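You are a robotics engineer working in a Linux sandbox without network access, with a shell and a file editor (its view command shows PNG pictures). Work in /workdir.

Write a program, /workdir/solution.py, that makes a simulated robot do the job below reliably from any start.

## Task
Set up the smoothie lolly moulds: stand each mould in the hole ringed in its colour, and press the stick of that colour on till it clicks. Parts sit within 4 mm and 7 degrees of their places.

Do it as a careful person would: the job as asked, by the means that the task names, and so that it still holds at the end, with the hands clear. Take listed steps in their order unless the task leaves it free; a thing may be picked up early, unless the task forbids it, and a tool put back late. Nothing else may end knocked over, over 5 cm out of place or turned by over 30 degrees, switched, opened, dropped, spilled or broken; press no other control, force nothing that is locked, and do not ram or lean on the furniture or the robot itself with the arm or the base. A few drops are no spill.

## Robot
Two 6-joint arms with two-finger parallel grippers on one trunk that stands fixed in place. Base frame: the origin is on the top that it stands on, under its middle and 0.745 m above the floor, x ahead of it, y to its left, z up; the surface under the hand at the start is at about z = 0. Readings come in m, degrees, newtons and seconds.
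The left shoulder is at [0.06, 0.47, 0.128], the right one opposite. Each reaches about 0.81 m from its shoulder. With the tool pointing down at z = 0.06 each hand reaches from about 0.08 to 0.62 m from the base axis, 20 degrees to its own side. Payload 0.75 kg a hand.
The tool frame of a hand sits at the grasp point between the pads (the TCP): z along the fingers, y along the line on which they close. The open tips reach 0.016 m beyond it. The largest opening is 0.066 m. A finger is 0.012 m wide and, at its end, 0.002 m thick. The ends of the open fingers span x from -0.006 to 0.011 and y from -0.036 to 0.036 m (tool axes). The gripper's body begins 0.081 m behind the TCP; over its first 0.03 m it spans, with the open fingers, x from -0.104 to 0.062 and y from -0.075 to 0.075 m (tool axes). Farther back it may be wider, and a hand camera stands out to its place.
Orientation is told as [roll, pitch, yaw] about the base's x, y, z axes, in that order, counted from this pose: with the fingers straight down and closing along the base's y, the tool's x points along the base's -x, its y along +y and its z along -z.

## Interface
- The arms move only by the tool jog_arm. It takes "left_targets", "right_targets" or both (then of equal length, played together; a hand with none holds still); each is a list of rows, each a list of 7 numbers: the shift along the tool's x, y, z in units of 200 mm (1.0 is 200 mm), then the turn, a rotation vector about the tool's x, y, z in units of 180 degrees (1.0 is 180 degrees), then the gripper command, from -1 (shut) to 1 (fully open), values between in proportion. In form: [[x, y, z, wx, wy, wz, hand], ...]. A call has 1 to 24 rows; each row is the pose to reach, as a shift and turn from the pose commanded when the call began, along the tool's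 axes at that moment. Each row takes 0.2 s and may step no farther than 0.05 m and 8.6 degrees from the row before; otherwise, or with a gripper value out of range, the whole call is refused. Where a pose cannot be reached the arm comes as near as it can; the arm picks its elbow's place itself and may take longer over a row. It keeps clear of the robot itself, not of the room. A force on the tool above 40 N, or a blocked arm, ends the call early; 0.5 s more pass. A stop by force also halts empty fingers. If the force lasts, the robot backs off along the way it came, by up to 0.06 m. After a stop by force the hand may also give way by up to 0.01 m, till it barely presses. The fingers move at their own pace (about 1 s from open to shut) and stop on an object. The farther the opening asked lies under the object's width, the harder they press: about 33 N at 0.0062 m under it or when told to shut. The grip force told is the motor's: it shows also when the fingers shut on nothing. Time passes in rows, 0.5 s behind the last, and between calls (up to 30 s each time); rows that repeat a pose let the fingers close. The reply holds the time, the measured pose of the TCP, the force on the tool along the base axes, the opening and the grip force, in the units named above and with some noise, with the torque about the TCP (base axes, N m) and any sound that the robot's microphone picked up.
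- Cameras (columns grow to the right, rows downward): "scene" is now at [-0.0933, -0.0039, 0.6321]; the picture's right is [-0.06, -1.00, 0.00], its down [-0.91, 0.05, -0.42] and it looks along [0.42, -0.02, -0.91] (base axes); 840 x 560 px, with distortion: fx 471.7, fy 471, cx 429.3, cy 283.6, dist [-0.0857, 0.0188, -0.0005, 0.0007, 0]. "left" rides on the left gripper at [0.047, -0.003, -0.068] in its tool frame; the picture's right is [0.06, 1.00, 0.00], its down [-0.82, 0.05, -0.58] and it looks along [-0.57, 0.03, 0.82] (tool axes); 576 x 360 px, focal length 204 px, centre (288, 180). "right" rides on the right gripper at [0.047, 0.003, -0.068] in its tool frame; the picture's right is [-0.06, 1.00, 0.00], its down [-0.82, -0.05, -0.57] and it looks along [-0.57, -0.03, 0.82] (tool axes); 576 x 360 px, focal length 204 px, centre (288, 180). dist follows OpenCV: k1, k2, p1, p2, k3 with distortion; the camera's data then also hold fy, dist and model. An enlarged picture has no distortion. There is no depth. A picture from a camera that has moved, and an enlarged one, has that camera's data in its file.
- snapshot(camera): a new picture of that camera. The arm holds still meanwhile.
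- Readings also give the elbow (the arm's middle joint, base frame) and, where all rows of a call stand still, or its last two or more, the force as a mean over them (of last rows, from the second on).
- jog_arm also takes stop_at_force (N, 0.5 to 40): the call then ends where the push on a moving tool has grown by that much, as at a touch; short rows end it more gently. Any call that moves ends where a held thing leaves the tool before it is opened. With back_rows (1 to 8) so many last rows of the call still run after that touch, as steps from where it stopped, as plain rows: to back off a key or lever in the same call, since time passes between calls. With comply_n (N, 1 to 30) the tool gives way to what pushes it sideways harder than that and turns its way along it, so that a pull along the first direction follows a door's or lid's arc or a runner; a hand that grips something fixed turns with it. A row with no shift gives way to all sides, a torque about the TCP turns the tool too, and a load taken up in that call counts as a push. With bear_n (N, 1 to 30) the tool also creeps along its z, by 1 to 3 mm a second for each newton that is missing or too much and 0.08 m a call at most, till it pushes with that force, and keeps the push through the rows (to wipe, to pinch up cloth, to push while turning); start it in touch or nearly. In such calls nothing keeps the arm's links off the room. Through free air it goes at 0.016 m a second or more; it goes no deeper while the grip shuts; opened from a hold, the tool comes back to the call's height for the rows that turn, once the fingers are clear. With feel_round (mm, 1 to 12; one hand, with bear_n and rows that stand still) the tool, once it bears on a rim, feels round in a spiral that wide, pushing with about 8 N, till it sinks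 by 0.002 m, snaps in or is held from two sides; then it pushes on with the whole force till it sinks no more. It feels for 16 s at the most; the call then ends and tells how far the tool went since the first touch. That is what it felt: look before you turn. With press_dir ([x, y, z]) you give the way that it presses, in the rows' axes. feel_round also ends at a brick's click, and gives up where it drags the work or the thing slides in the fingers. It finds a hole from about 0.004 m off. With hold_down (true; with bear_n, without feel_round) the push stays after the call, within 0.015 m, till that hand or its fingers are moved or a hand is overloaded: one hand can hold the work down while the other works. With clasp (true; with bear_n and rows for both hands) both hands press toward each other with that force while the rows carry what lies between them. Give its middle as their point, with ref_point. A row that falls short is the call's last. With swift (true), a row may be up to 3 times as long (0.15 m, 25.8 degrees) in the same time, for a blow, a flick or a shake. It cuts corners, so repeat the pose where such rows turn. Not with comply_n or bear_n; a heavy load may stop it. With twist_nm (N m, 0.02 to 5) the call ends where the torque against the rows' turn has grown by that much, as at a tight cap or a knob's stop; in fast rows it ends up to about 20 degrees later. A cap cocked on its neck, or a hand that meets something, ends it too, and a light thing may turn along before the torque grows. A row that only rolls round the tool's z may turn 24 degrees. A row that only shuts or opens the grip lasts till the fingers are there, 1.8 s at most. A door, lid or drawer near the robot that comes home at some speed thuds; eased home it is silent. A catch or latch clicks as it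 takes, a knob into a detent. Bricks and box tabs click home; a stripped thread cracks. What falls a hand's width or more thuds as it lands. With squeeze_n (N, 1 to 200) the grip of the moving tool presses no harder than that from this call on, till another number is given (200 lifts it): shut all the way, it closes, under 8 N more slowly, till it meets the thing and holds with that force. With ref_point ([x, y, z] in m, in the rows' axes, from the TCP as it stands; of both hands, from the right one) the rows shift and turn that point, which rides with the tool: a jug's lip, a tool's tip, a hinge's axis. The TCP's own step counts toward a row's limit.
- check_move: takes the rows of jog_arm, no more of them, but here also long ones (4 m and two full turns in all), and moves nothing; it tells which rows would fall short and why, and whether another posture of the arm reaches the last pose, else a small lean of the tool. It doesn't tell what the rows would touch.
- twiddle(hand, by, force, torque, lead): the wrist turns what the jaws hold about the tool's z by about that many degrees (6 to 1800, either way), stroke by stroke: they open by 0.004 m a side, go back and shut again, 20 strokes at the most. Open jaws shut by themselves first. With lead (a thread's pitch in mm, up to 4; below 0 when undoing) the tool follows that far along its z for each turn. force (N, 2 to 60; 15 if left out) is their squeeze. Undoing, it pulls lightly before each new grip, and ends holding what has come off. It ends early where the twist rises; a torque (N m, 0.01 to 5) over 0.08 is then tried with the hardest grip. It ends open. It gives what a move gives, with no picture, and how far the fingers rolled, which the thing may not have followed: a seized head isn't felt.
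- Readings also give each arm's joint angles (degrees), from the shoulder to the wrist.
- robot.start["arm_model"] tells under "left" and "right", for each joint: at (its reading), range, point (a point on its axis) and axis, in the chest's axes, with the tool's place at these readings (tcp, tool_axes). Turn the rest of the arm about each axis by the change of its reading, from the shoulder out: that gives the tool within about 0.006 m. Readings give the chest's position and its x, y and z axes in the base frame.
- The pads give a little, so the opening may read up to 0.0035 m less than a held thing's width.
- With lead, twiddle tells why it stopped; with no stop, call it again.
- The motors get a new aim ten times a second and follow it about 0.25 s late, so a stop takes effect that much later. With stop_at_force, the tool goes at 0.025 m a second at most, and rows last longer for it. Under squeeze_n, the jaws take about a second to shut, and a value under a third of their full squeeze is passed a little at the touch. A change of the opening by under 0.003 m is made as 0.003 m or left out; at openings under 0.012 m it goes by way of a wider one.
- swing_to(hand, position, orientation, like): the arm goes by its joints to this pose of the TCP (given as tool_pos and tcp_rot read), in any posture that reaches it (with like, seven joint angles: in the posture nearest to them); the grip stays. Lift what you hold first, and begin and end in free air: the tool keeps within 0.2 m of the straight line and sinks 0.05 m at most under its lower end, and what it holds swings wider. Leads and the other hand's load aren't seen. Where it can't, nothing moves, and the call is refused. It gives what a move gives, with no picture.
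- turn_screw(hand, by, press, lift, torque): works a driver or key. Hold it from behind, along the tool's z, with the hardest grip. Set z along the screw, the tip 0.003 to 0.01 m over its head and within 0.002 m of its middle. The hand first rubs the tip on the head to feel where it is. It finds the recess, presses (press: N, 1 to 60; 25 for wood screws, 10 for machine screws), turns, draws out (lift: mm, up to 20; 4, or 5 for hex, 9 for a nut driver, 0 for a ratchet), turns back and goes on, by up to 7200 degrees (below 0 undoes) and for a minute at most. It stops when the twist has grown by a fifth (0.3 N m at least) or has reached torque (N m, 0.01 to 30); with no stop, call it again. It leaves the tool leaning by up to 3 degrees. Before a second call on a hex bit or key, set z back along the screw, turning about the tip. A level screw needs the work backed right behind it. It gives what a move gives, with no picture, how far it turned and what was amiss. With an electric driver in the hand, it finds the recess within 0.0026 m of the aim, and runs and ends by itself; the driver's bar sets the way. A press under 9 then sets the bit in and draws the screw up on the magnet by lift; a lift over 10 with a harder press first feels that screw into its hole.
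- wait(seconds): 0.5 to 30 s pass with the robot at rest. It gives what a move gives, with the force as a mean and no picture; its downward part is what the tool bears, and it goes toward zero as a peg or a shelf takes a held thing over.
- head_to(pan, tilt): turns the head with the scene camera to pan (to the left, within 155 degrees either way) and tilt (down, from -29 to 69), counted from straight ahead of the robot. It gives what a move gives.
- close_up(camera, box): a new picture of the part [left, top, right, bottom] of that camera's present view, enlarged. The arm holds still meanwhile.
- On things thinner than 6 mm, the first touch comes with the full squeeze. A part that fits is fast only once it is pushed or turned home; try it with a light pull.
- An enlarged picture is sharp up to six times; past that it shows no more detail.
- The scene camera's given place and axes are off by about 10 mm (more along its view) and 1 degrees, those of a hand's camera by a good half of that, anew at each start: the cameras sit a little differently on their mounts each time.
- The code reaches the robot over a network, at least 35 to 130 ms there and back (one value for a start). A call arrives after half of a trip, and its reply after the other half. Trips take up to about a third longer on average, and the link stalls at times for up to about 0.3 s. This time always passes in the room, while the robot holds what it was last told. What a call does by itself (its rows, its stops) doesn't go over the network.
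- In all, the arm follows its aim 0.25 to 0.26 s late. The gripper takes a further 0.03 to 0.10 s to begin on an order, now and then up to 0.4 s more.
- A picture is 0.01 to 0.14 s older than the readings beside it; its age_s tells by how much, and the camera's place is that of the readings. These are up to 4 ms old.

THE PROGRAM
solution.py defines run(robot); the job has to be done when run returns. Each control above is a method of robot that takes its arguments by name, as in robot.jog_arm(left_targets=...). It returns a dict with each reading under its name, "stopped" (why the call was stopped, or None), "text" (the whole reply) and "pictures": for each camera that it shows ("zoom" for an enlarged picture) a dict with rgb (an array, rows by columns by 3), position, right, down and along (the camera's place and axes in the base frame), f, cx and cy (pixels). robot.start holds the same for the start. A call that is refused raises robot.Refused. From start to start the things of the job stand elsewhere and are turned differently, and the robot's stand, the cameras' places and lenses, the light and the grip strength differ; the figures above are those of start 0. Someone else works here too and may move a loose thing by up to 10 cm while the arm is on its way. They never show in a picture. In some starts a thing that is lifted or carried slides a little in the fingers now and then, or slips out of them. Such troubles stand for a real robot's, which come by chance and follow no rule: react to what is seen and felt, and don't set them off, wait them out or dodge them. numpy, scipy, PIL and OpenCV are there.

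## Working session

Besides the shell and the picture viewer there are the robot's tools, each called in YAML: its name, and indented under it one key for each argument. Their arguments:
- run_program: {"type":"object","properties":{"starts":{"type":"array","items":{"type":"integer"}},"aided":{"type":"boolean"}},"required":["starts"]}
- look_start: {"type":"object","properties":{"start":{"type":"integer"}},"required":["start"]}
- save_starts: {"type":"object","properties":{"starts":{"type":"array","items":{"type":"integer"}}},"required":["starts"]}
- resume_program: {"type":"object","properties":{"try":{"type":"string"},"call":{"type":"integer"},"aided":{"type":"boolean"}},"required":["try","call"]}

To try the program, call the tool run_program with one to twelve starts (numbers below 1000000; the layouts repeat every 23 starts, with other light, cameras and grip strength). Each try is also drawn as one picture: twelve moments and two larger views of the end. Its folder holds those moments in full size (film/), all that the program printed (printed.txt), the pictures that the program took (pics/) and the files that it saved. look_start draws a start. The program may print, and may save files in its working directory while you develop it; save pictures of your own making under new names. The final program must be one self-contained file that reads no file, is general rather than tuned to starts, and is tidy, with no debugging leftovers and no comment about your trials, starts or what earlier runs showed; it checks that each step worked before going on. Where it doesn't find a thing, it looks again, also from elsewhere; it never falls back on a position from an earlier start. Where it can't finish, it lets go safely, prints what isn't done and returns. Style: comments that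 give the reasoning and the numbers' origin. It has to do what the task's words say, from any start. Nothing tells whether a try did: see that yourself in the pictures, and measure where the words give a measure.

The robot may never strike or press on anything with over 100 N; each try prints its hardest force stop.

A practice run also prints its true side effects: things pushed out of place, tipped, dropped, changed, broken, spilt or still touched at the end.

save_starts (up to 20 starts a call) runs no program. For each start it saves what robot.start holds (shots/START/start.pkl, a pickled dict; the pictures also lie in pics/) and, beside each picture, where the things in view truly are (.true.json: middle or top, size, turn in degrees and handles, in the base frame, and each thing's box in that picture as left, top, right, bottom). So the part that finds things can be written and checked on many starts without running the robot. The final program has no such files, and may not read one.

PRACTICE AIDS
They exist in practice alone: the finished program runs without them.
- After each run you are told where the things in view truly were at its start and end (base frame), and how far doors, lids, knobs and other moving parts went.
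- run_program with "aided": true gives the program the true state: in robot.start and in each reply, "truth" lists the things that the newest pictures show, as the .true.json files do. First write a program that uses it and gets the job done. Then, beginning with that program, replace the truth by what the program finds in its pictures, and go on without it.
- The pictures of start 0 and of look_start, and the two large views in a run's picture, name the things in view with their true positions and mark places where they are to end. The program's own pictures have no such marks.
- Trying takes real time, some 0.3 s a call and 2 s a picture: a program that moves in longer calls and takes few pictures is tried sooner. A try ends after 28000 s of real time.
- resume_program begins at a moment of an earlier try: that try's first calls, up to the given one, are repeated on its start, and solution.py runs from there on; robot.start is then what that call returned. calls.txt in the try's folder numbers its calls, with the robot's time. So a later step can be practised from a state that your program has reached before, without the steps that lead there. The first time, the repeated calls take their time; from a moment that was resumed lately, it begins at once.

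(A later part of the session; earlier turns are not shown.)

run_program:
  starts: [5012,5013,5014,5015,5016,5017,5018,5019,5020,5021,5022,5023]

```text
start 5012: the program ran to its end; ended at 548 s after 386 calls; force stops 0; side effects: none; picture: runs/035_start5012/film.png
truly, at the start (base frame, m): red lolly mould middle [0.367, 0.154, 0.055], turned -130.0 degrees; orange lolly mould middle [0.073, 0.248, 0.043], turned 123.0 degrees; yellow lolly mould middle [0.275, 0.16, 0.055], turned -117.0 degrees; green lolly mould middle [0.263, 0.232, 0.055], turned -107.0 degrees; blue lolly mould middle [0.154, 0.131, 0.055], turned 47.0 degrees; purple lolly mould middle [0.376, 0.301, 0.043], turned -159.0 degrees; red lolly stick middle [0.246, -0.285, 0.076], turned -102.0 degrees; orange lolly stick middle [0.321, -0.285, 0.076], turned -79.0 degrees; yellow lolly stick middle [0.171, -0.205, 0.076], turned -86.0 degrees; green lolly stick middle [0.171, -0.285, 0.076], turned -93.0 degrees; blue lolly stick middle [0.246, -0.205, 0.076], turned -100.0 degrees; purple lolly stick middle [0.321, -0.205, 0.076], turned -77.0 degrees; lolly leaflet middle [0.518, -0.004, 0.133], turned -88.0 degrees; lolly stand middle [0.226, -0.03, 0.037], turned -90.0 degrees; grey drying board middle [0.246, -0.03, 0.039], turned -90.0 degrees; green towel middle [0.311, -0.568, 0.021], its own corners [[0.351, -0.657, 0.001], [0.276, -0.655, 0.004], [0.221, -0.626, 0.003], [0.349, -0.492, 0.002]], 21% lying open
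truly, at the end (base frame, m): red lolly mould middle [0.192, 0.038, 0.061], turned 139.0 degrees; orange lolly mould middle [0.192, -0.029, 0.061], turned 130.0 degrees; yellow lolly mould middle [0.191, -0.098, 0.061], turned 166.0 degrees; green lolly mould middle [0.26, 0.038, 0.061], turned -107.0 degrees; blue lolly mould middle [0.259, -0.03, 0.061], turned 106.0 degrees; purple lolly mould middle [0.26, -0.097, 0.061], turned 145.0 degrees; red lolly stick middle [0.192, 0.038, 0.097], turned -90.0 degrees; orange lolly stick middle [0.192, -0.029, 0.097], turned -90.0 degrees; yellow lolly stick middle [0.191, -0.098, 0.097], turned -90.0 degrees; green lolly stick middle [0.26, 0.038, 0.097], turned -90.0 degrees; blue lolly stick middle [0.259, -0.03, 0.097], turned -90.0 degrees; purple lolly stick middle [0.26, -0.097, 0.097], turned -90.0 degrees; green towel middle [0.311, -0.568, 0.021], its own corners [[0.351, -0.657, 0.001], [0.276, -0.655, 0.004], [0.221, -0.626, 0.003], [0.349, -0.492, 0.002]], 21% lying open
All six moulds stand in their holes, their sticks clicked on.

start 5013: the program ran to its end; ended at 587 s after 395 calls; force stops 0; side effects: none; picture: runs/035_start5013/film.png
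truly, at the start (base frame, m): red lolly mould middle [0.299, 0.149, 0.055], turned 127.0 degrees; orange lolly mould middle [0.184, 0.204, 0.055], turned 115.0 degrees; yellow lolly mould middle [0.339, 0.065, 0.055], turned 36.0 degrees; green lolly mould middle [0.344, 0.35, 0.018], turned 15.0 degrees; blue lolly mould middle [0.048, 0.17, 0.018], turned -100.0 degrees; purple lolly mould middle [0.295, 0.304, 0.043], turned -150.0 degrees; red lolly stick middle [0.246, -0.285, 0.076], turned -102.0 degrees; orange lolly stick middle [0.321, -0.285, 0.076], turned -79.0 degrees; yellow lolly stick middle [0.171, -0.205, 0.076], turned -86.0 degrees; green lolly stick middle [0.171, -0.285, 0.076], turned -93.0 degrees; blue lolly stick middle [0.246, -0.205, 0.076], turned -100.0 degrees; purple lolly stick middle [0.321, -0.205, 0.076], turned -77.0 degrees; lolly leaflet middle [0.499, 0.009, 0.133], turned -88.0 degrees; lolly stand middle [0.226, -0.03, 0.037], turned -90.0 degrees; grey drying board middle [0.246, -0.03, 0.039], turned -90.0 degrees; green towel middle [0.311, -0.568, 0.021], its own corners [[0.351, -0.657, 0.001], [0.276, -0.655, 0.004], [0.221, -0.626, 0.003], [0.349, -0.492, 0.002]], 21% lying open
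truly, at the end (base frame, m): red lolly mould middle [0.192, 0.038, 0.061], turned 36.0 degrees; orange lolly mould middle [0.192, -0.03, 0.061], turned 24.0 degrees; yellow lolly mould middle [0.192, -0.098, 0.061], turned 53.0 degrees; green lolly mould middle [0.261, 0.039, 0.061], turned 135.0 degrees; blue lolly mould middle [0.26, -0.029, 0.061], turned -136.0 degrees; purple lolly mould middle [0.26, -0.097, 0.061], turned 135.0 degrees; red lolly stick middle [0.192, 0.038, 0.097], turned -90.0 degrees; orange lolly stick middle [0.192, -0.03, 0.097], turned -90.0 degrees; yellow lolly stick middle [0.192, -0.098, 0.097], turned -90.0 degrees; green lolly stick middle [0.261, 0.039, 0.097], turned -90.0 degrees; blue lolly stick middle [0.26, -0.029, 0.097], turned -90.0 degrees; purple lolly stick middle [0.26, -0.097, 0.097], turned -90.0 degrees; green towel middle [0.311, -0.568, 0.021], its own corners [[0.351, -0.657, 0.001], [0.276, -0.655, 0.004], [0.221, -0.626, 0.003], [0.349, -0.492, 0.002]], 21% lying open
All six moulds stand in their holes, their sticks clicked on.

start 5014: the program ran to its end; ended at 538 s after 422 calls; force stops 0; side effects: none; picture: runs/035_start5014/film.png
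truly, at the start (base frame, m): red lolly mould middle [0.281, 0.194, 0.055], turned 122.0 degrees; orange lolly mould middle [0.097, 0.244, 0.043], turned -5.0 degrees; yellow lolly mould middle [0.34, -0.022, 0.055], turned -28.0 degrees; green lolly mould middle [0.402, 0.276, 0.043], turned 2.0 degrees; blue lolly mould middle [0.199, 0.234, 0.055], turned 123.0 degrees; purple lolly mould middle [0.288, 0.347, 0.043], turned -69.0 degrees; red lolly stick middle [0.246, -0.235, 0.076], turned -102.0 degrees; orange lolly stick middle [0.321, -0.235, 0.076], turned -79.0 degrees; yellow lolly stick middle [0.171, -0.155, 0.076], turned -86.0 degrees; green lolly stick middle [0.171, -0.235, 0.076], turned -93.0 degrees; blue lolly stick middle [0.246, -0.155, 0.076], turned -100.0 degrees; purple lolly stick middle [0.321, -0.155, 0.076], turned -77.0 degrees; lolly stand middle [0.226, 0.02, 0.037], turned -90.0 degrees; grey drying board middle [0.246, 0.02, 0.039], turned -90.0 degrees; lolly leaflet middle [0.514, -0.007, 0.133], turned -90.0 degrees
truly, at the end (base frame, m): red lolly mould middle [0.193, 0.089, 0.061], turned 79.0 degrees; orange lolly mould middle [0.193, 0.021, 0.061], turned 10.0 degrees; yellow lolly mould middle [0.192, -0.047, 0.061], turned 48.0 degrees; green lolly mould middle [0.261, 0.088, 0.061], turned -27.0 degrees; blue lolly mould middle [0.261, 0.021, 0.061], turned 108.0 degrees; purple lolly mould middle [0.261, -0.047, 0.061], turned -115.0 degrees; red lolly stick middle [0.193, 0.089, 0.097], turned -91.0 degrees; orange lolly stick middle [0.193, 0.021, 0.097], turned -91.0 degrees; yellow lolly stick middle [0.192, -0.047, 0.097], turned -91.0 degrees; green lolly stick middle [0.261, 0.088, 0.097], turned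 -90.0 degrees; blue lolly stick middle [0.261, 0.021, 0.097], turned -90.0 degrees; purple lolly stick middle [0.261, -0.047, 0.097], turned -90.0 degrees; green towel middle [0.311, -0.518, 0.021], its own corners [[0.351, -0.607, 0.001], [0.276, -0.605, 0.004], [0.221, -0.576, 0.003], [0.349, -0.442, 0.002]], 21% lying open
All six moulds stand in their holes, their sticks clicked on.

start 5015: the program ran to its end; ended at 607 s after 437 calls; force stops 0; side effects: none; picture: runs/035_start5015/film.png
truly, at the start (base frame, m): red lolly mould middle [0.341, 0.072, 0.055], turned 156.0 degrees; orange lolly mould middle [0.074, 0.295, 0.043], turned -117.0 degrees; yellow lolly mould middle [0.355, 0.205, 0.055], turned -44.0 degrees; green lolly mould middle [0.302, 0.36, 0.055], turned -170.0 degrees; blue lolly mould middle [0.15, 0.256, 0.055], turned 35.0 degrees; purple lolly mould middle [0.384, 0.397, 0.043], turned -105.0 degrees; red lolly stick middle [0.246, -0.185, 0.076], turned -102.0 degrees; orange lolly stick middle [0.321, -0.185, 0.076], turned -79.0 degrees; yellow lolly stick middle [0.171, -0.105, 0.076], turned -86.0 degrees; green lolly stick middle [0.171, -0.185, 0.076], turned -93.0 degrees; blue lolly stick middle [0.246, -0.105, 0.076], turned -100.0 degrees; purple lolly stick middle [0.321, -0.105, 0.076], turned -77.0 degrees; lolly stand middle [0.226, 0.07, 0.037], turned -90.0 degrees; lolly leaflet middle [0.513, 0.125, 0.133], turned -93.0 degrees; grey drying board middle [0.246, 0.07, 0.039], turned -90.0 degrees; green towel middle [0.311, -0.468, 0.021], its own corners [[0.352, -0.556, 0.001], [0.276, -0.555, 0.004], [0.221, -0.526, 0.003], [0.349, -0.392, 0.002]], 21% lying open
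truly, at the end (base frame, m): red lolly mould middle [0.192, 0.138, 0.061], turned 180.0 degrees; orange lolly mould middle [0.193, 0.071, 0.061], turned -18.0 degrees; yellow lolly mould middle [0.192, 0.003, 0.061], turned -148.0 degrees; green lolly mould middle [0.261, 0.139, 0.061], turned 165.0 degrees; blue lolly mould middle [0.261, 0.071, 0.061], turned 21.0 degrees; purple lolly mould middle [0.261, 0.003, 0.061], turned -165.0 degrees; red lolly stick middle [0.192, 0.138, 0.097], turned -90.0 degrees; orange lolly stick middle [0.193, 0.071, 0.097], turned -90.0 degrees; yellow lolly stick middle [0.192, 0.003, 0.097], turned -90.0 degrees; green lolly stick middle [0.261, 0.139, 0.097], turned -90.0 degrees; blue lolly stick middle [0.261, 0.071, 0.097], turned -90.0 degrees; purple lolly stick middle [0.261, 0.003, 0.097], turned -90.0 degrees; green towel middle [0.311, -0.468, 0.021], its own corners [[0.352, -0.556, 0.001], [0.276, -0.555, 0.004], [0.221, -0.526, 0.003], [0.349, -0.392, 0.002]], 21% lying open
All six moulds stand in their holes, their sticks clicked on.

start 5016: the program ran to its end; ended at 598 s after 453 calls; force stops 0; side effects: none; picture: runs/035_start5016/film.png
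truly, at the start (base frame, m): red lolly mould middle [0.363, 0.202, 0.055], turned -7.0 degrees; orange lolly mould middle [0.091, 0.256, 0.043], turned -131.0 degrees; yellow lolly mould middle [0.246, 0.2, 0.055], turned -90.0 degrees; green lolly mould middle [0.347, 0.361, 0.043], turned -93.0 degrees; blue lolly mould middle [0.168, 0.2, 0.055], turned -90.0 degrees; purple lolly mould middle [0.273, 0.389, 0.018], turned 168.0 degrees; red lolly stick middle [0.246, -0.235, 0.076], turned -102.0 degrees; orange lolly stick middle [0.321, -0.235, 0.076], turned -79.0 degrees; yellow lolly stick middle [0.171, -0.155, 0.076], turned -86.0 degrees; green lolly stick middle [0.171, -0.235, 0.076], turned -93.0 degrees; blue lolly stick middle [0.246, -0.155, 0.076], turned -100.0 degrees; purple lolly stick middle [0.321, -0.155, 0.076], turned -77.0 degrees; lolly stand middle [0.226, 0.02, 0.037], turned -90.0 degrees; lolly leaflet middle [0.516, 0.019, 0.133], turned -86.0 degrees; grey drying board middle [0.246, 0.02, 0.039], turned -90.0 degrees
truly, at the end (base frame, m): red lolly mould middle [0.193, 0.087, 0.061], turned -45.0 degrees; orange lolly mould middle [0.192, 0.02, 0.061], turned -69.0 degrees; yellow lolly mould middle [0.192, -0.048, 0.061], turned -179.0 degrees; green lolly mould middle [0.261, 0.089, 0.061], turned -136.0 degrees; blue lolly mould middle [0.26, 0.021, 0.061], turned -85.0 degrees; purple lolly mould middle [0.261, -0.047, 0.061], turned -89.0 degrees; red lolly stick middle [0.193, 0.087, 0.097], turned -90.0 degrees; orange lolly stick middle [0.192, 0.02, 0.097], turned -90.0 degrees; yellow lolly stick middle [0.192, -0.048, 0.097], turned -90.0 degrees; green lolly stick middle [0.261, 0.089, 0.097], turned -90.0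 degrees; blue lolly stick middle [0.26, 0.021, 0.097], turned -90.0 degrees; purple lolly stick middle [0.261, -0.047, 0.097], turned -90.0 degrees; green towel middle [0.311, -0.518, 0.021], its own corners [[0.352, -0.606, 0.001], [0.276, -0.605, 0.004], [0.221, -0.576, 0.003], [0.349, -0.442, 0.002]], 21% lying open
All six moulds stand in their holes, their sticks clicked on.

start 5017: the program ran to its end; ended at 580 s after 507 calls; force stops 0; side effects: none; picture: runs/035_start5017/film.png
truly, at the start (base frame, m): red lolly mould middle [0.337, 0.023, 0.055], turned 110.0 degrees; orange lolly mould middle [0.152, 0.326, 0.055], turned -119.0 degrees; yellow lolly mould middle [0.232, 0.169, 0.055], turned 78.0 degrees; green lolly mould middle [0.276, 0.3, 0.055], turned -173.0 degrees; blue lolly mould middle [0.135, 0.206, 0.055], turned 118.0 degrees; purple lolly mould middle [0.322, 0.37, 0.043], turned -171.0 degrees; red lolly stick middle [0.246, -0.235, 0.076], turned -102.0 degrees; orange lolly stick middle [0.321, -0.235, 0.076], turned -79.0 degrees; yellow lolly stick middle [0.171, -0.155, 0.076], turned -86.0 degrees; green lolly stick middle [0.171, -0.235, 0.076], turned -93.0 degrees; blue lolly stick middle [0.246, -0.155, 0.076], turned -100.0 degrees; purple lolly stick middle [0.321, -0.155, 0.076], turned -77.0 degrees; lolly leaflet middle [0.497, 0.079, 0.133], turned -89.0 degrees; lolly stand middle [0.226, 0.02, 0.037], turned -90.0 degrees; grey drying board middle [0.246, 0.02, 0.039], turned -90.0 degrees; green towel middle [0.311, -0.518, 0.021], its own corners [[0.351, -0.607, 0.001], [0.276, -0.605, 0.004], [0.221, -0.576, 0.003], [0.349, -0.442, 0.002]], 21% lying open
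truly, at the end (base frame, m): red lolly mould middle [0.192, 0.087, 0.061], turned 71.0 degrees; orange lolly mould middle [0.192, 0.02, 0.061], turned 171.0 degrees; yellow lolly mould middle [0.193, -0.047, 0.061], turned -14.0 degrees; green lolly mould middle [0.259, 0.089, 0.061], turned 165.0 degrees; blue lolly mould middle [0.26, 0.02, 0.061], turned 166.0 degrees; purple lolly mould middle [0.261, -0.048, 0.061], turned 129.0 degrees; red lolly stick middle [0.192, 0.087, 0.097], turned -89.0 degrees; orange lolly stick middle [0.192, 0.02, 0.097], turned -90.0 degrees; yellow lolly stick middle [0.193, -0.047, 0.097], turned -91.0 degrees; green lolly stick middle [0.259, 0.089, 0.097], turned -90.0 degrees; blue lolly stick middle [0.26, 0.02, 0.097], turned -90.0 degrees; purple lolly stick middle [0.261, -0.048, 0.097], turned -90.0 degrees; green towel middle [0.311, -0.518, 0.021], its own corners [[0.351, -0.607, 0.001], [0.276, -0.605, 0.004], [0.221, -0.576, 0.003], [0.349, -0.442, 0.002]], 21% lying open
All six moulds stand in their holes, their sticks clicked on.

start 5018: the program ran to its end; ended at 624 s after 450 calls; force stops 0; side effects: none; picture: runs/035_start5018/film.png
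truly, at the start (base frame, m): red lolly mould middle [0.338, 0.117, 0.055], turned -146.0 degrees; orange lolly mould middle [0.207, 0.332, 0.018], turned 16.0 degrees; yellow lolly mould middle [0.253, 0.117, 0.055], turned -115.0 degrees; green lolly mould middle [0.339, 0.322, 0.043], turned -153.0 degrees; blue lolly mould middle [0.13, 0.14, 0.055], turned 44.0 degrees; purple lolly mould middle [0.366, 0.23, 0.055], turned -44.0 degrees; red lolly stick middle [0.246, -0.285, 0.076], turned -102.0 degrees; orange lolly stick middle [0.321, -0.285, 0.076], turned -79.0 degrees; yellow lolly stick middle [0.171, -0.205, 0.076], turned -86.0 degrees; green lolly stick middle [0.171, -0.285, 0.076], turned -93.0 degrees; blue lolly stick middle [0.246, -0.205, 0.076], turned -100.0 degrees; purple lolly stick middle [0.321, -0.205, 0.076], turned -77.0 degrees; lolly leaflet middle [0.492, -0.088, 0.133], turned -90.0 degrees; lolly stand middle [0.226, -0.03, 0.037], turned -90.0 degrees; grey drying board middle [0.246, -0.03, 0.039], turned -90.0 degrees
truly, at the end (base frame, m): red lolly mould middle [0.192, 0.039, 0.061], turned 141.0 degrees; orange lolly mould middle [0.192, -0.03, 0.061], turned 179.0 degrees; yellow lolly mould middle [0.192, -0.098, 0.061], turned -113.0 degrees; green lolly mould middle [0.26, 0.039, 0.061], turned 175.0 degrees; blue lolly mould middle [0.26, -0.03, 0.061], turned 92.0 degrees; purple lolly mould middle [0.26, -0.098, 0.061], turned -87.0 degrees; red lolly stick middle [0.192, 0.039, 0.097], turned -90.0 degrees; orange lolly stick middle [0.192, -0.03, 0.097], turned -90.0 degrees; yellow lolly stick middle [0.192, -0.098, 0.097], turned -90.0 degrees; green lolly stick middle [0.26, 0.039, 0.097], turned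 -90.0 degrees; blue lolly stick middle [0.26, -0.03, 0.097], turned -90.0 degrees; purple lolly stick middle [0.26, -0.098, 0.097], turned -90.0 degrees; green towel middle [0.311, -0.568, 0.021], its own corners [[0.352, -0.656, 0.001], [0.276, -0.655, 0.004], [0.221, -0.626, 0.003], [0.349, -0.492, 0.002]], 21% lying open
All six moulds stand in their holes, their sticks clicked on.

start 5019: the program ran to its end; ended at 552 s after 449 calls; force stops 0; side effects: none; picture: runs/035_start5019/film.png
truly, at the start (base frame, m): red lolly mould middle [0.325, 0.217, 0.055], turned -93.0 degrees; orange lolly mould middle [0.122, 0.264, 0.055], turned -67.0 degrees; yellow lolly mould middle [0.257, 0.168, 0.055], turned -155.0 degrees; green lolly mould middle [0.359, 0.297, 0.055], turned -89.0 degrees; blue lolly mould middle [0.168, 0.2, 0.055], turned -90.0 degrees; purple lolly mould middle [0.287, 0.287, 0.055], turned 151.0 degrees; red lolly stick middle [0.246, -0.235, 0.076], turned -102.0 degrees; orange lolly stick middle [0.321, -0.235, 0.076], turned -79.0 degrees; yellow lolly stick middle [0.171, -0.155, 0.076], turned -86.0 degrees; green lolly stick middle [0.171, -0.235, 0.076], turned -93.0 degrees; blue lolly stick middle [0.246, -0.155, 0.076], turned -100.0 degrees; purple lolly stick middle [0.321, -0.155, 0.076], turned -77.0 degrees; lolly stand middle [0.226, 0.02, 0.037], turned -90.0 degrees; lolly leaflet middle [0.497, 0.009, 0.133], turned -91.0 degrees; grey drying board middle [0.246, 0.02, 0.039], turned -90.0 degrees
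truly, at the end (base frame, m): red lolly mould middle [0.193, 0.089, 0.061], turned -135.0 degrees; orange lolly mould middle [0.192, 0.021, 0.061], turned -105.0 degrees; yellow lolly mould middle [0.191, -0.047, 0.061], turned 113.0 degrees; green lolly mould middle [0.26, 0.088, 0.061], turned -117.0 degrees; blue lolly mould middle [0.26, 0.021, 0.061], turned -90.0 degrees; purple lolly mould middle [0.26, -0.047, 0.061], turned 123.0 degrees; red lolly stick middle [0.193, 0.089, 0.097], turned -91.0 degrees; orange lolly stick middle [0.192, 0.021, 0.097], turned -91.0 degrees; yellow lolly stick middle [0.191, -0.047, 0.097], turned -91.0 degrees; green lolly stick middle [0.26, 0.088, 0.097], turned -89.0 degrees; blue lolly stick middle [0.26, 0.021, 0.097], turned -91.0 degrees; purple lolly stick middle [0.26, -0.047, 0.097], turned -90.0 degrees; green towel middle [0.311, -0.518, 0.021], its own corners [[0.352, -0.606, 0.001], [0.276, -0.605, 0.004], [0.221, -0.576, 0.003], [0.349, -0.442, 0.002]], 21% lying open
All six moulds stand in their holes, their sticks clicked on.

start 5020: the program ran to its end; ended at 549 s after 416 calls; force stops 0; side effects: none; picture: runs/035_start5020/film.png
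truly, at the start (base frame, m): red lolly mould middle [0.332, -0.046, 0.055], turned -175.0 degrees; orange lolly mould middle [0.082, 0.283, 0.043], turned 75.0 degrees; yellow lolly mould middle [0.246, 0.2, 0.055], turned -90.0 degrees; green lolly mould middle [0.391, 0.348, 0.043], turned -94.0 degrees; blue lolly mould middle [0.183, 0.227, 0.055], turned -93.0 degrees; purple lolly mould middle [0.392, 0.278, 0.043], turned -162.0 degrees; red lolly stick middle [0.246, -0.235, 0.076], turned -102.0 degrees; orange lolly stick middle [0.321, -0.235, 0.076], turned -79.0 degrees; yellow lolly stick middle [0.171, -0.155, 0.076], turned -86.0 degrees; green lolly stick middle [0.171, -0.235, 0.076], turned -93.0 degrees; blue lolly stick middle [0.246, -0.155, 0.076], turned -100.0 degrees; purple lolly stick middle [0.321, -0.155, 0.076], turned -77.0 degrees; lolly stand middle [0.226, 0.02, 0.037], turned -90.0 degrees; grey drying board middle [0.246, 0.02, 0.039], turned -90.0 degrees; lolly leaflet middle [0.518, -0.05, 0.133], turned -94.0 degrees; green towel middle [0.311, -0.518, 0.021], its own corners [[0.351, -0.607, 0.001], [0.276, -0.605, 0.004], [0.221, -0.576, 0.003], [0.349, -0.442, 0.002]], 21% lying open
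truly, at the end (base frame, m): red lolly mould middle [0.192, 0.088, 0.061], turned 143.0 degrees; orange lolly mould middle [0.192, 0.021, 0.061], turned 155.0 degrees; yellow lolly mould middle [0.192, -0.048, 0.061], turned 179.0 degrees; green lolly mould middle [0.26, 0.087, 0.061], turned -138.0 degrees; blue lolly mould middle [0.261, 0.021, 0.061], turned -98.0 degrees; purple lolly mould middle [0.26, -0.048, 0.061], turned 151.0 degrees; red lolly stick middle [0.192, 0.088, 0.097], turned -91.0 degrees; orange lolly stick middle [0.192, 0.021, 0.097], turned -90.0 degrees; yellow lolly stick middle [0.192, -0.048, 0.097], turned -91.0 degrees; green lolly stick middle [0.26, 0.087, 0.097], turned -89.0 degrees; blue lolly stick middle [0.261, 0.021, 0.097], turned -91.0 degrees; purple lolly stick middle [0.26, -0.048, 0.097], turned -91.0 degrees; green towel middle [0.311, -0.518, 0.021], its own corners [[0.351, -0.607, 0.001], [0.276, -0.605, 0.004], [0.221, -0.576, 0.003], [0.349, -0.442, 0.002]], 21% lying open
All six moulds stand in their holes, their sticks clicked on.

start 5021: the program ran to its end; ended at 813 s after 619 calls; force stops 0; side effects: none; picture: runs/035_start5021/film.png
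truly, at the start (base frame, m): red lolly mould middle [0.347, 0.183, 0.055], turned 158.0 degrees; orange lolly mould middle [0.196, 0.381, 0.018], turned 5.0 degrees; yellow lolly mould middle [0.262, 0.173, 0.055], turned -92.0 degrees; green lolly mould middle [0.355, 0.352, 0.043], turned 156.0 degrees; blue lolly mould middle [0.121, 0.184, 0.055], turned 130.0 degrees; purple lolly mould middle [0.273, 0.379, 0.043], turned -112.0 degrees; red lolly stick middle [0.246, -0.235, 0.076], turned -102.0 degrees; orange lolly stick middle [0.321, -0.235, 0.076], turned -79.0 degrees; yellow lolly stick middle [0.171, -0.155, 0.076], turned -86.0 degrees; green lolly stick middle [0.171, -0.235, 0.076], turned -93.0 degrees; blue lolly stick middle [0.246, -0.155, 0.076], turned -100.0 degrees; purple lolly stick middle [0.321, -0.155, 0.076], turned -77.0 degrees; lolly leaflet middle [0.511, -0.072, 0.133], turned -93.0 degrees; grey drying board middle [0.246, 0.02, 0.039], turned -90.0 degrees; lolly stand middle [0.226, 0.02, 0.037], turned -90.0 degrees
truly, at the end (base frame, m): red lolly mould middle [0.192, 0.088, 0.061], turned 67.0 degrees; orange lolly mould middle [0.192, 0.021, 0.061], turned -105.0 degrees; yellow lolly mould middle [0.191, -0.048, 0.061], turned -168.0 degrees; green lolly mould middle [0.261, 0.088, 0.061], turned 105.0 degrees; blue lolly mould middle [0.261, 0.021, 0.061], turned 172.0 degrees; purple lolly mould middle [0.259, -0.047, 0.061], turned -169.0 degrees; red lolly stick middle [0.192, 0.088, 0.097], turned -89.0 degrees; orange lolly stick middle [0.192, 0.021, 0.097], turned -90.0 degrees; yellow lolly stick middle [0.191, -0.048, 0.097], turned -90.0 degrees; green lolly stick middle [0.261, 0.088, 0.097], turned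 -91.0 degrees; blue lolly stick middle [0.261, 0.021, 0.097], turned -90.0 degrees; purple lolly stick middle [0.259, -0.047, 0.097], turned -90.0 degrees; green towel middle [0.311, -0.518, 0.021], its own corners [[0.352, -0.606, 0.001], [0.276, -0.605, 0.004], [0.221, -0.576, 0.003], [0.349, -0.442, 0.002]], 21% lying open
All six moulds stand in their holes, their sticks clicked on.

start 5022: the program ran to its end; ended at 541 s after 402 calls; force stops 0; side effects: none; picture: runs/035_start5022/film.png
truly, at the start (base frame, m): red lolly mould middle [0.384, 0.173, 0.055], turned -168.0 degrees; orange lolly mould middle [0.128, 0.316, 0.043], turned 71.0 degrees; yellow lolly mould middle [0.296, 0.25, 0.055], turned -90.0 degrees; green lolly mould middle [0.322, 0.426, 0.018], turned 10.0 degrees; blue lolly mould middle [0.218, 0.25, 0.055], turned -90.0 degrees; purple lolly mould middle [0.443, 0.361, 0.043], turned -92.0 degrees; red lolly stick middle [0.296, -0.185, 0.076], turned -102.0 degrees; orange lolly stick middle [0.371, -0.185, 0.076], turned -79.0 degrees; yellow lolly stick middle [0.221, -0.105, 0.076], turned -86.0 degrees; green lolly stick middle [0.221, -0.185, 0.076], turned -93.0 degrees; blue lolly stick middle [0.296, -0.105, 0.076], turned -100.0 degrees; purple lolly stick middle [0.371, -0.105, 0.076], turned -77.0 degrees; lolly stand middle [0.276, 0.07, 0.037], turned -90.0 degrees; grey drying board middle [0.296, 0.07, 0.039], turned -90.0 degrees; lolly leaflet middle [0.56, 0.013, 0.133], turned -90.0 degrees; green towel middle [0.361, -0.468, 0.021], its own corners [[0.402, -0.556, 0.001], [0.326, -0.555, 0.004], [0.271, -0.526, 0.003], [0.399, -0.392, 0.002]], 21% lying open
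truly, at the end (base frame, m): red lolly mould middle [0.242, 0.138, 0.061], turned 175.0 degrees; orange lolly mould middle [0.243, 0.07, 0.061], turned 84.0 degrees; yellow lolly mould middle [0.242, 0.003, 0.061], turned -134.0 degrees; green lolly mould middle [0.31, 0.139, 0.061], turned 162.0 degrees; blue lolly mould middle [0.311, 0.071, 0.061], turned -103.0 degrees; purple lolly mould middle [0.311, 0.003, 0.061], turned -139.0 degrees; red lolly stick middle [0.242, 0.138, 0.097], turned -90.0 degrees; orange lolly stick middle [0.243, 0.07, 0.097], turned -90.0 degrees; yellow lolly stick middle [0.242, 0.003, 0.097], turned -90.0 degrees; green lolly stick middle [0.31, 0.139, 0.097], turned -90.0 degrees; blue lolly stick middle [0.311, 0.071, 0.097], turned -91.0 degrees; purple lolly stick middle [0.311, 0.003, 0.097], turned -90.0 degrees; green towel middle [0.361, -0.468, 0.021], its own corners [[0.402, -0.556, 0.001], [0.326, -0.555, 0.004], [0.271, -0.526, 0.003], [0.399, -0.392, 0.002]], 21% lying open
All six moulds stand in their holes, their sticks clicked on.

start 5023: the program ran to its end; ended at 530 s after 365 calls; force stops 0; side effects: none; picture: runs/035_start5023/film.png
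truly, at the start (base frame, m): red lolly mould middle [0.393, 0.067, 0.055], turned -141.0 degrees; orange lolly mould middle [0.144, 0.205, 0.043], turned -7.0 degrees; yellow lolly mould middle [0.296, 0.15, 0.055], turned -90.0 degrees; green lolly mould middle [0.455, 0.271, 0.043], turned -46.0 degrees; blue lolly mould middle [0.224, 0.173, 0.055], turned -154.0 degrees; purple lolly mould middle [0.388, 0.232, 0.055], turned 81.0 degrees; red lolly stick middle [0.296, -0.285, 0.076], turned -102.0 degrees; orange lolly stick middle [0.371, -0.285, 0.076], turned -79.0 degrees; yellow lolly stick middle [0.221, -0.205, 0.076], turned -86.0 degrees; green lolly stick middle [0.221, -0.285, 0.076], turned -93.0 degrees; blue lolly stick middle [0.296, -0.205, 0.076], turned -100.0 degrees; purple lolly stick middle [0.371, -0.205, 0.076], turned -77.0 degrees; lolly stand middle [0.276, -0.03, 0.037], turned -90.0 degrees; grey drying board middle [0.296, -0.03, 0.039], turned -90.0 degrees; lolly leaflet middle [0.561, -0.046, 0.133], turned -91.0 degrees
truly, at the end (base frame, m): red lolly mould middle [0.242, 0.038, 0.061], turned -139.0 degrees; orange lolly mould middle [0.242, -0.03, 0.061], turned 10.0 degrees; yellow lolly mould middle [0.241, -0.098, 0.061], turned -134.0 degrees; green lolly mould middle [0.31, 0.038, 0.061], turned -80.0 degrees; blue lolly mould middle [0.311, -0.029, 0.061], turned -146.0 degrees; purple lolly mould middle [0.311, -0.098, 0.061], turned 57.0 degrees; red lolly stick middle [0.242, 0.038, 0.097], turned -90.0 degrees; orange lolly stick middle [0.242, -0.03, 0.097], turned -90.0 degrees; yellow lolly stick middle [0.241, -0.098, 0.097], turned -90.0 degrees; green lolly stick middle [0.31, 0.038, 0.097], turned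 -90.0 degrees; blue lolly stick middle [0.311, -0.029, 0.097], turned -91.0 degrees; purple lolly stick middle [0.311, -0.098, 0.097], turned -90.0 degrees; green towel middle [0.361, -0.568, 0.021], its own corners [[0.401, -0.657, 0.001], [0.326, -0.655, 0.004], [0.271, -0.626, 0.003], [0.399, -0.492, 0.002]], 21% lying open
All six moulds stand in their holes, their sticks clicked on.
```

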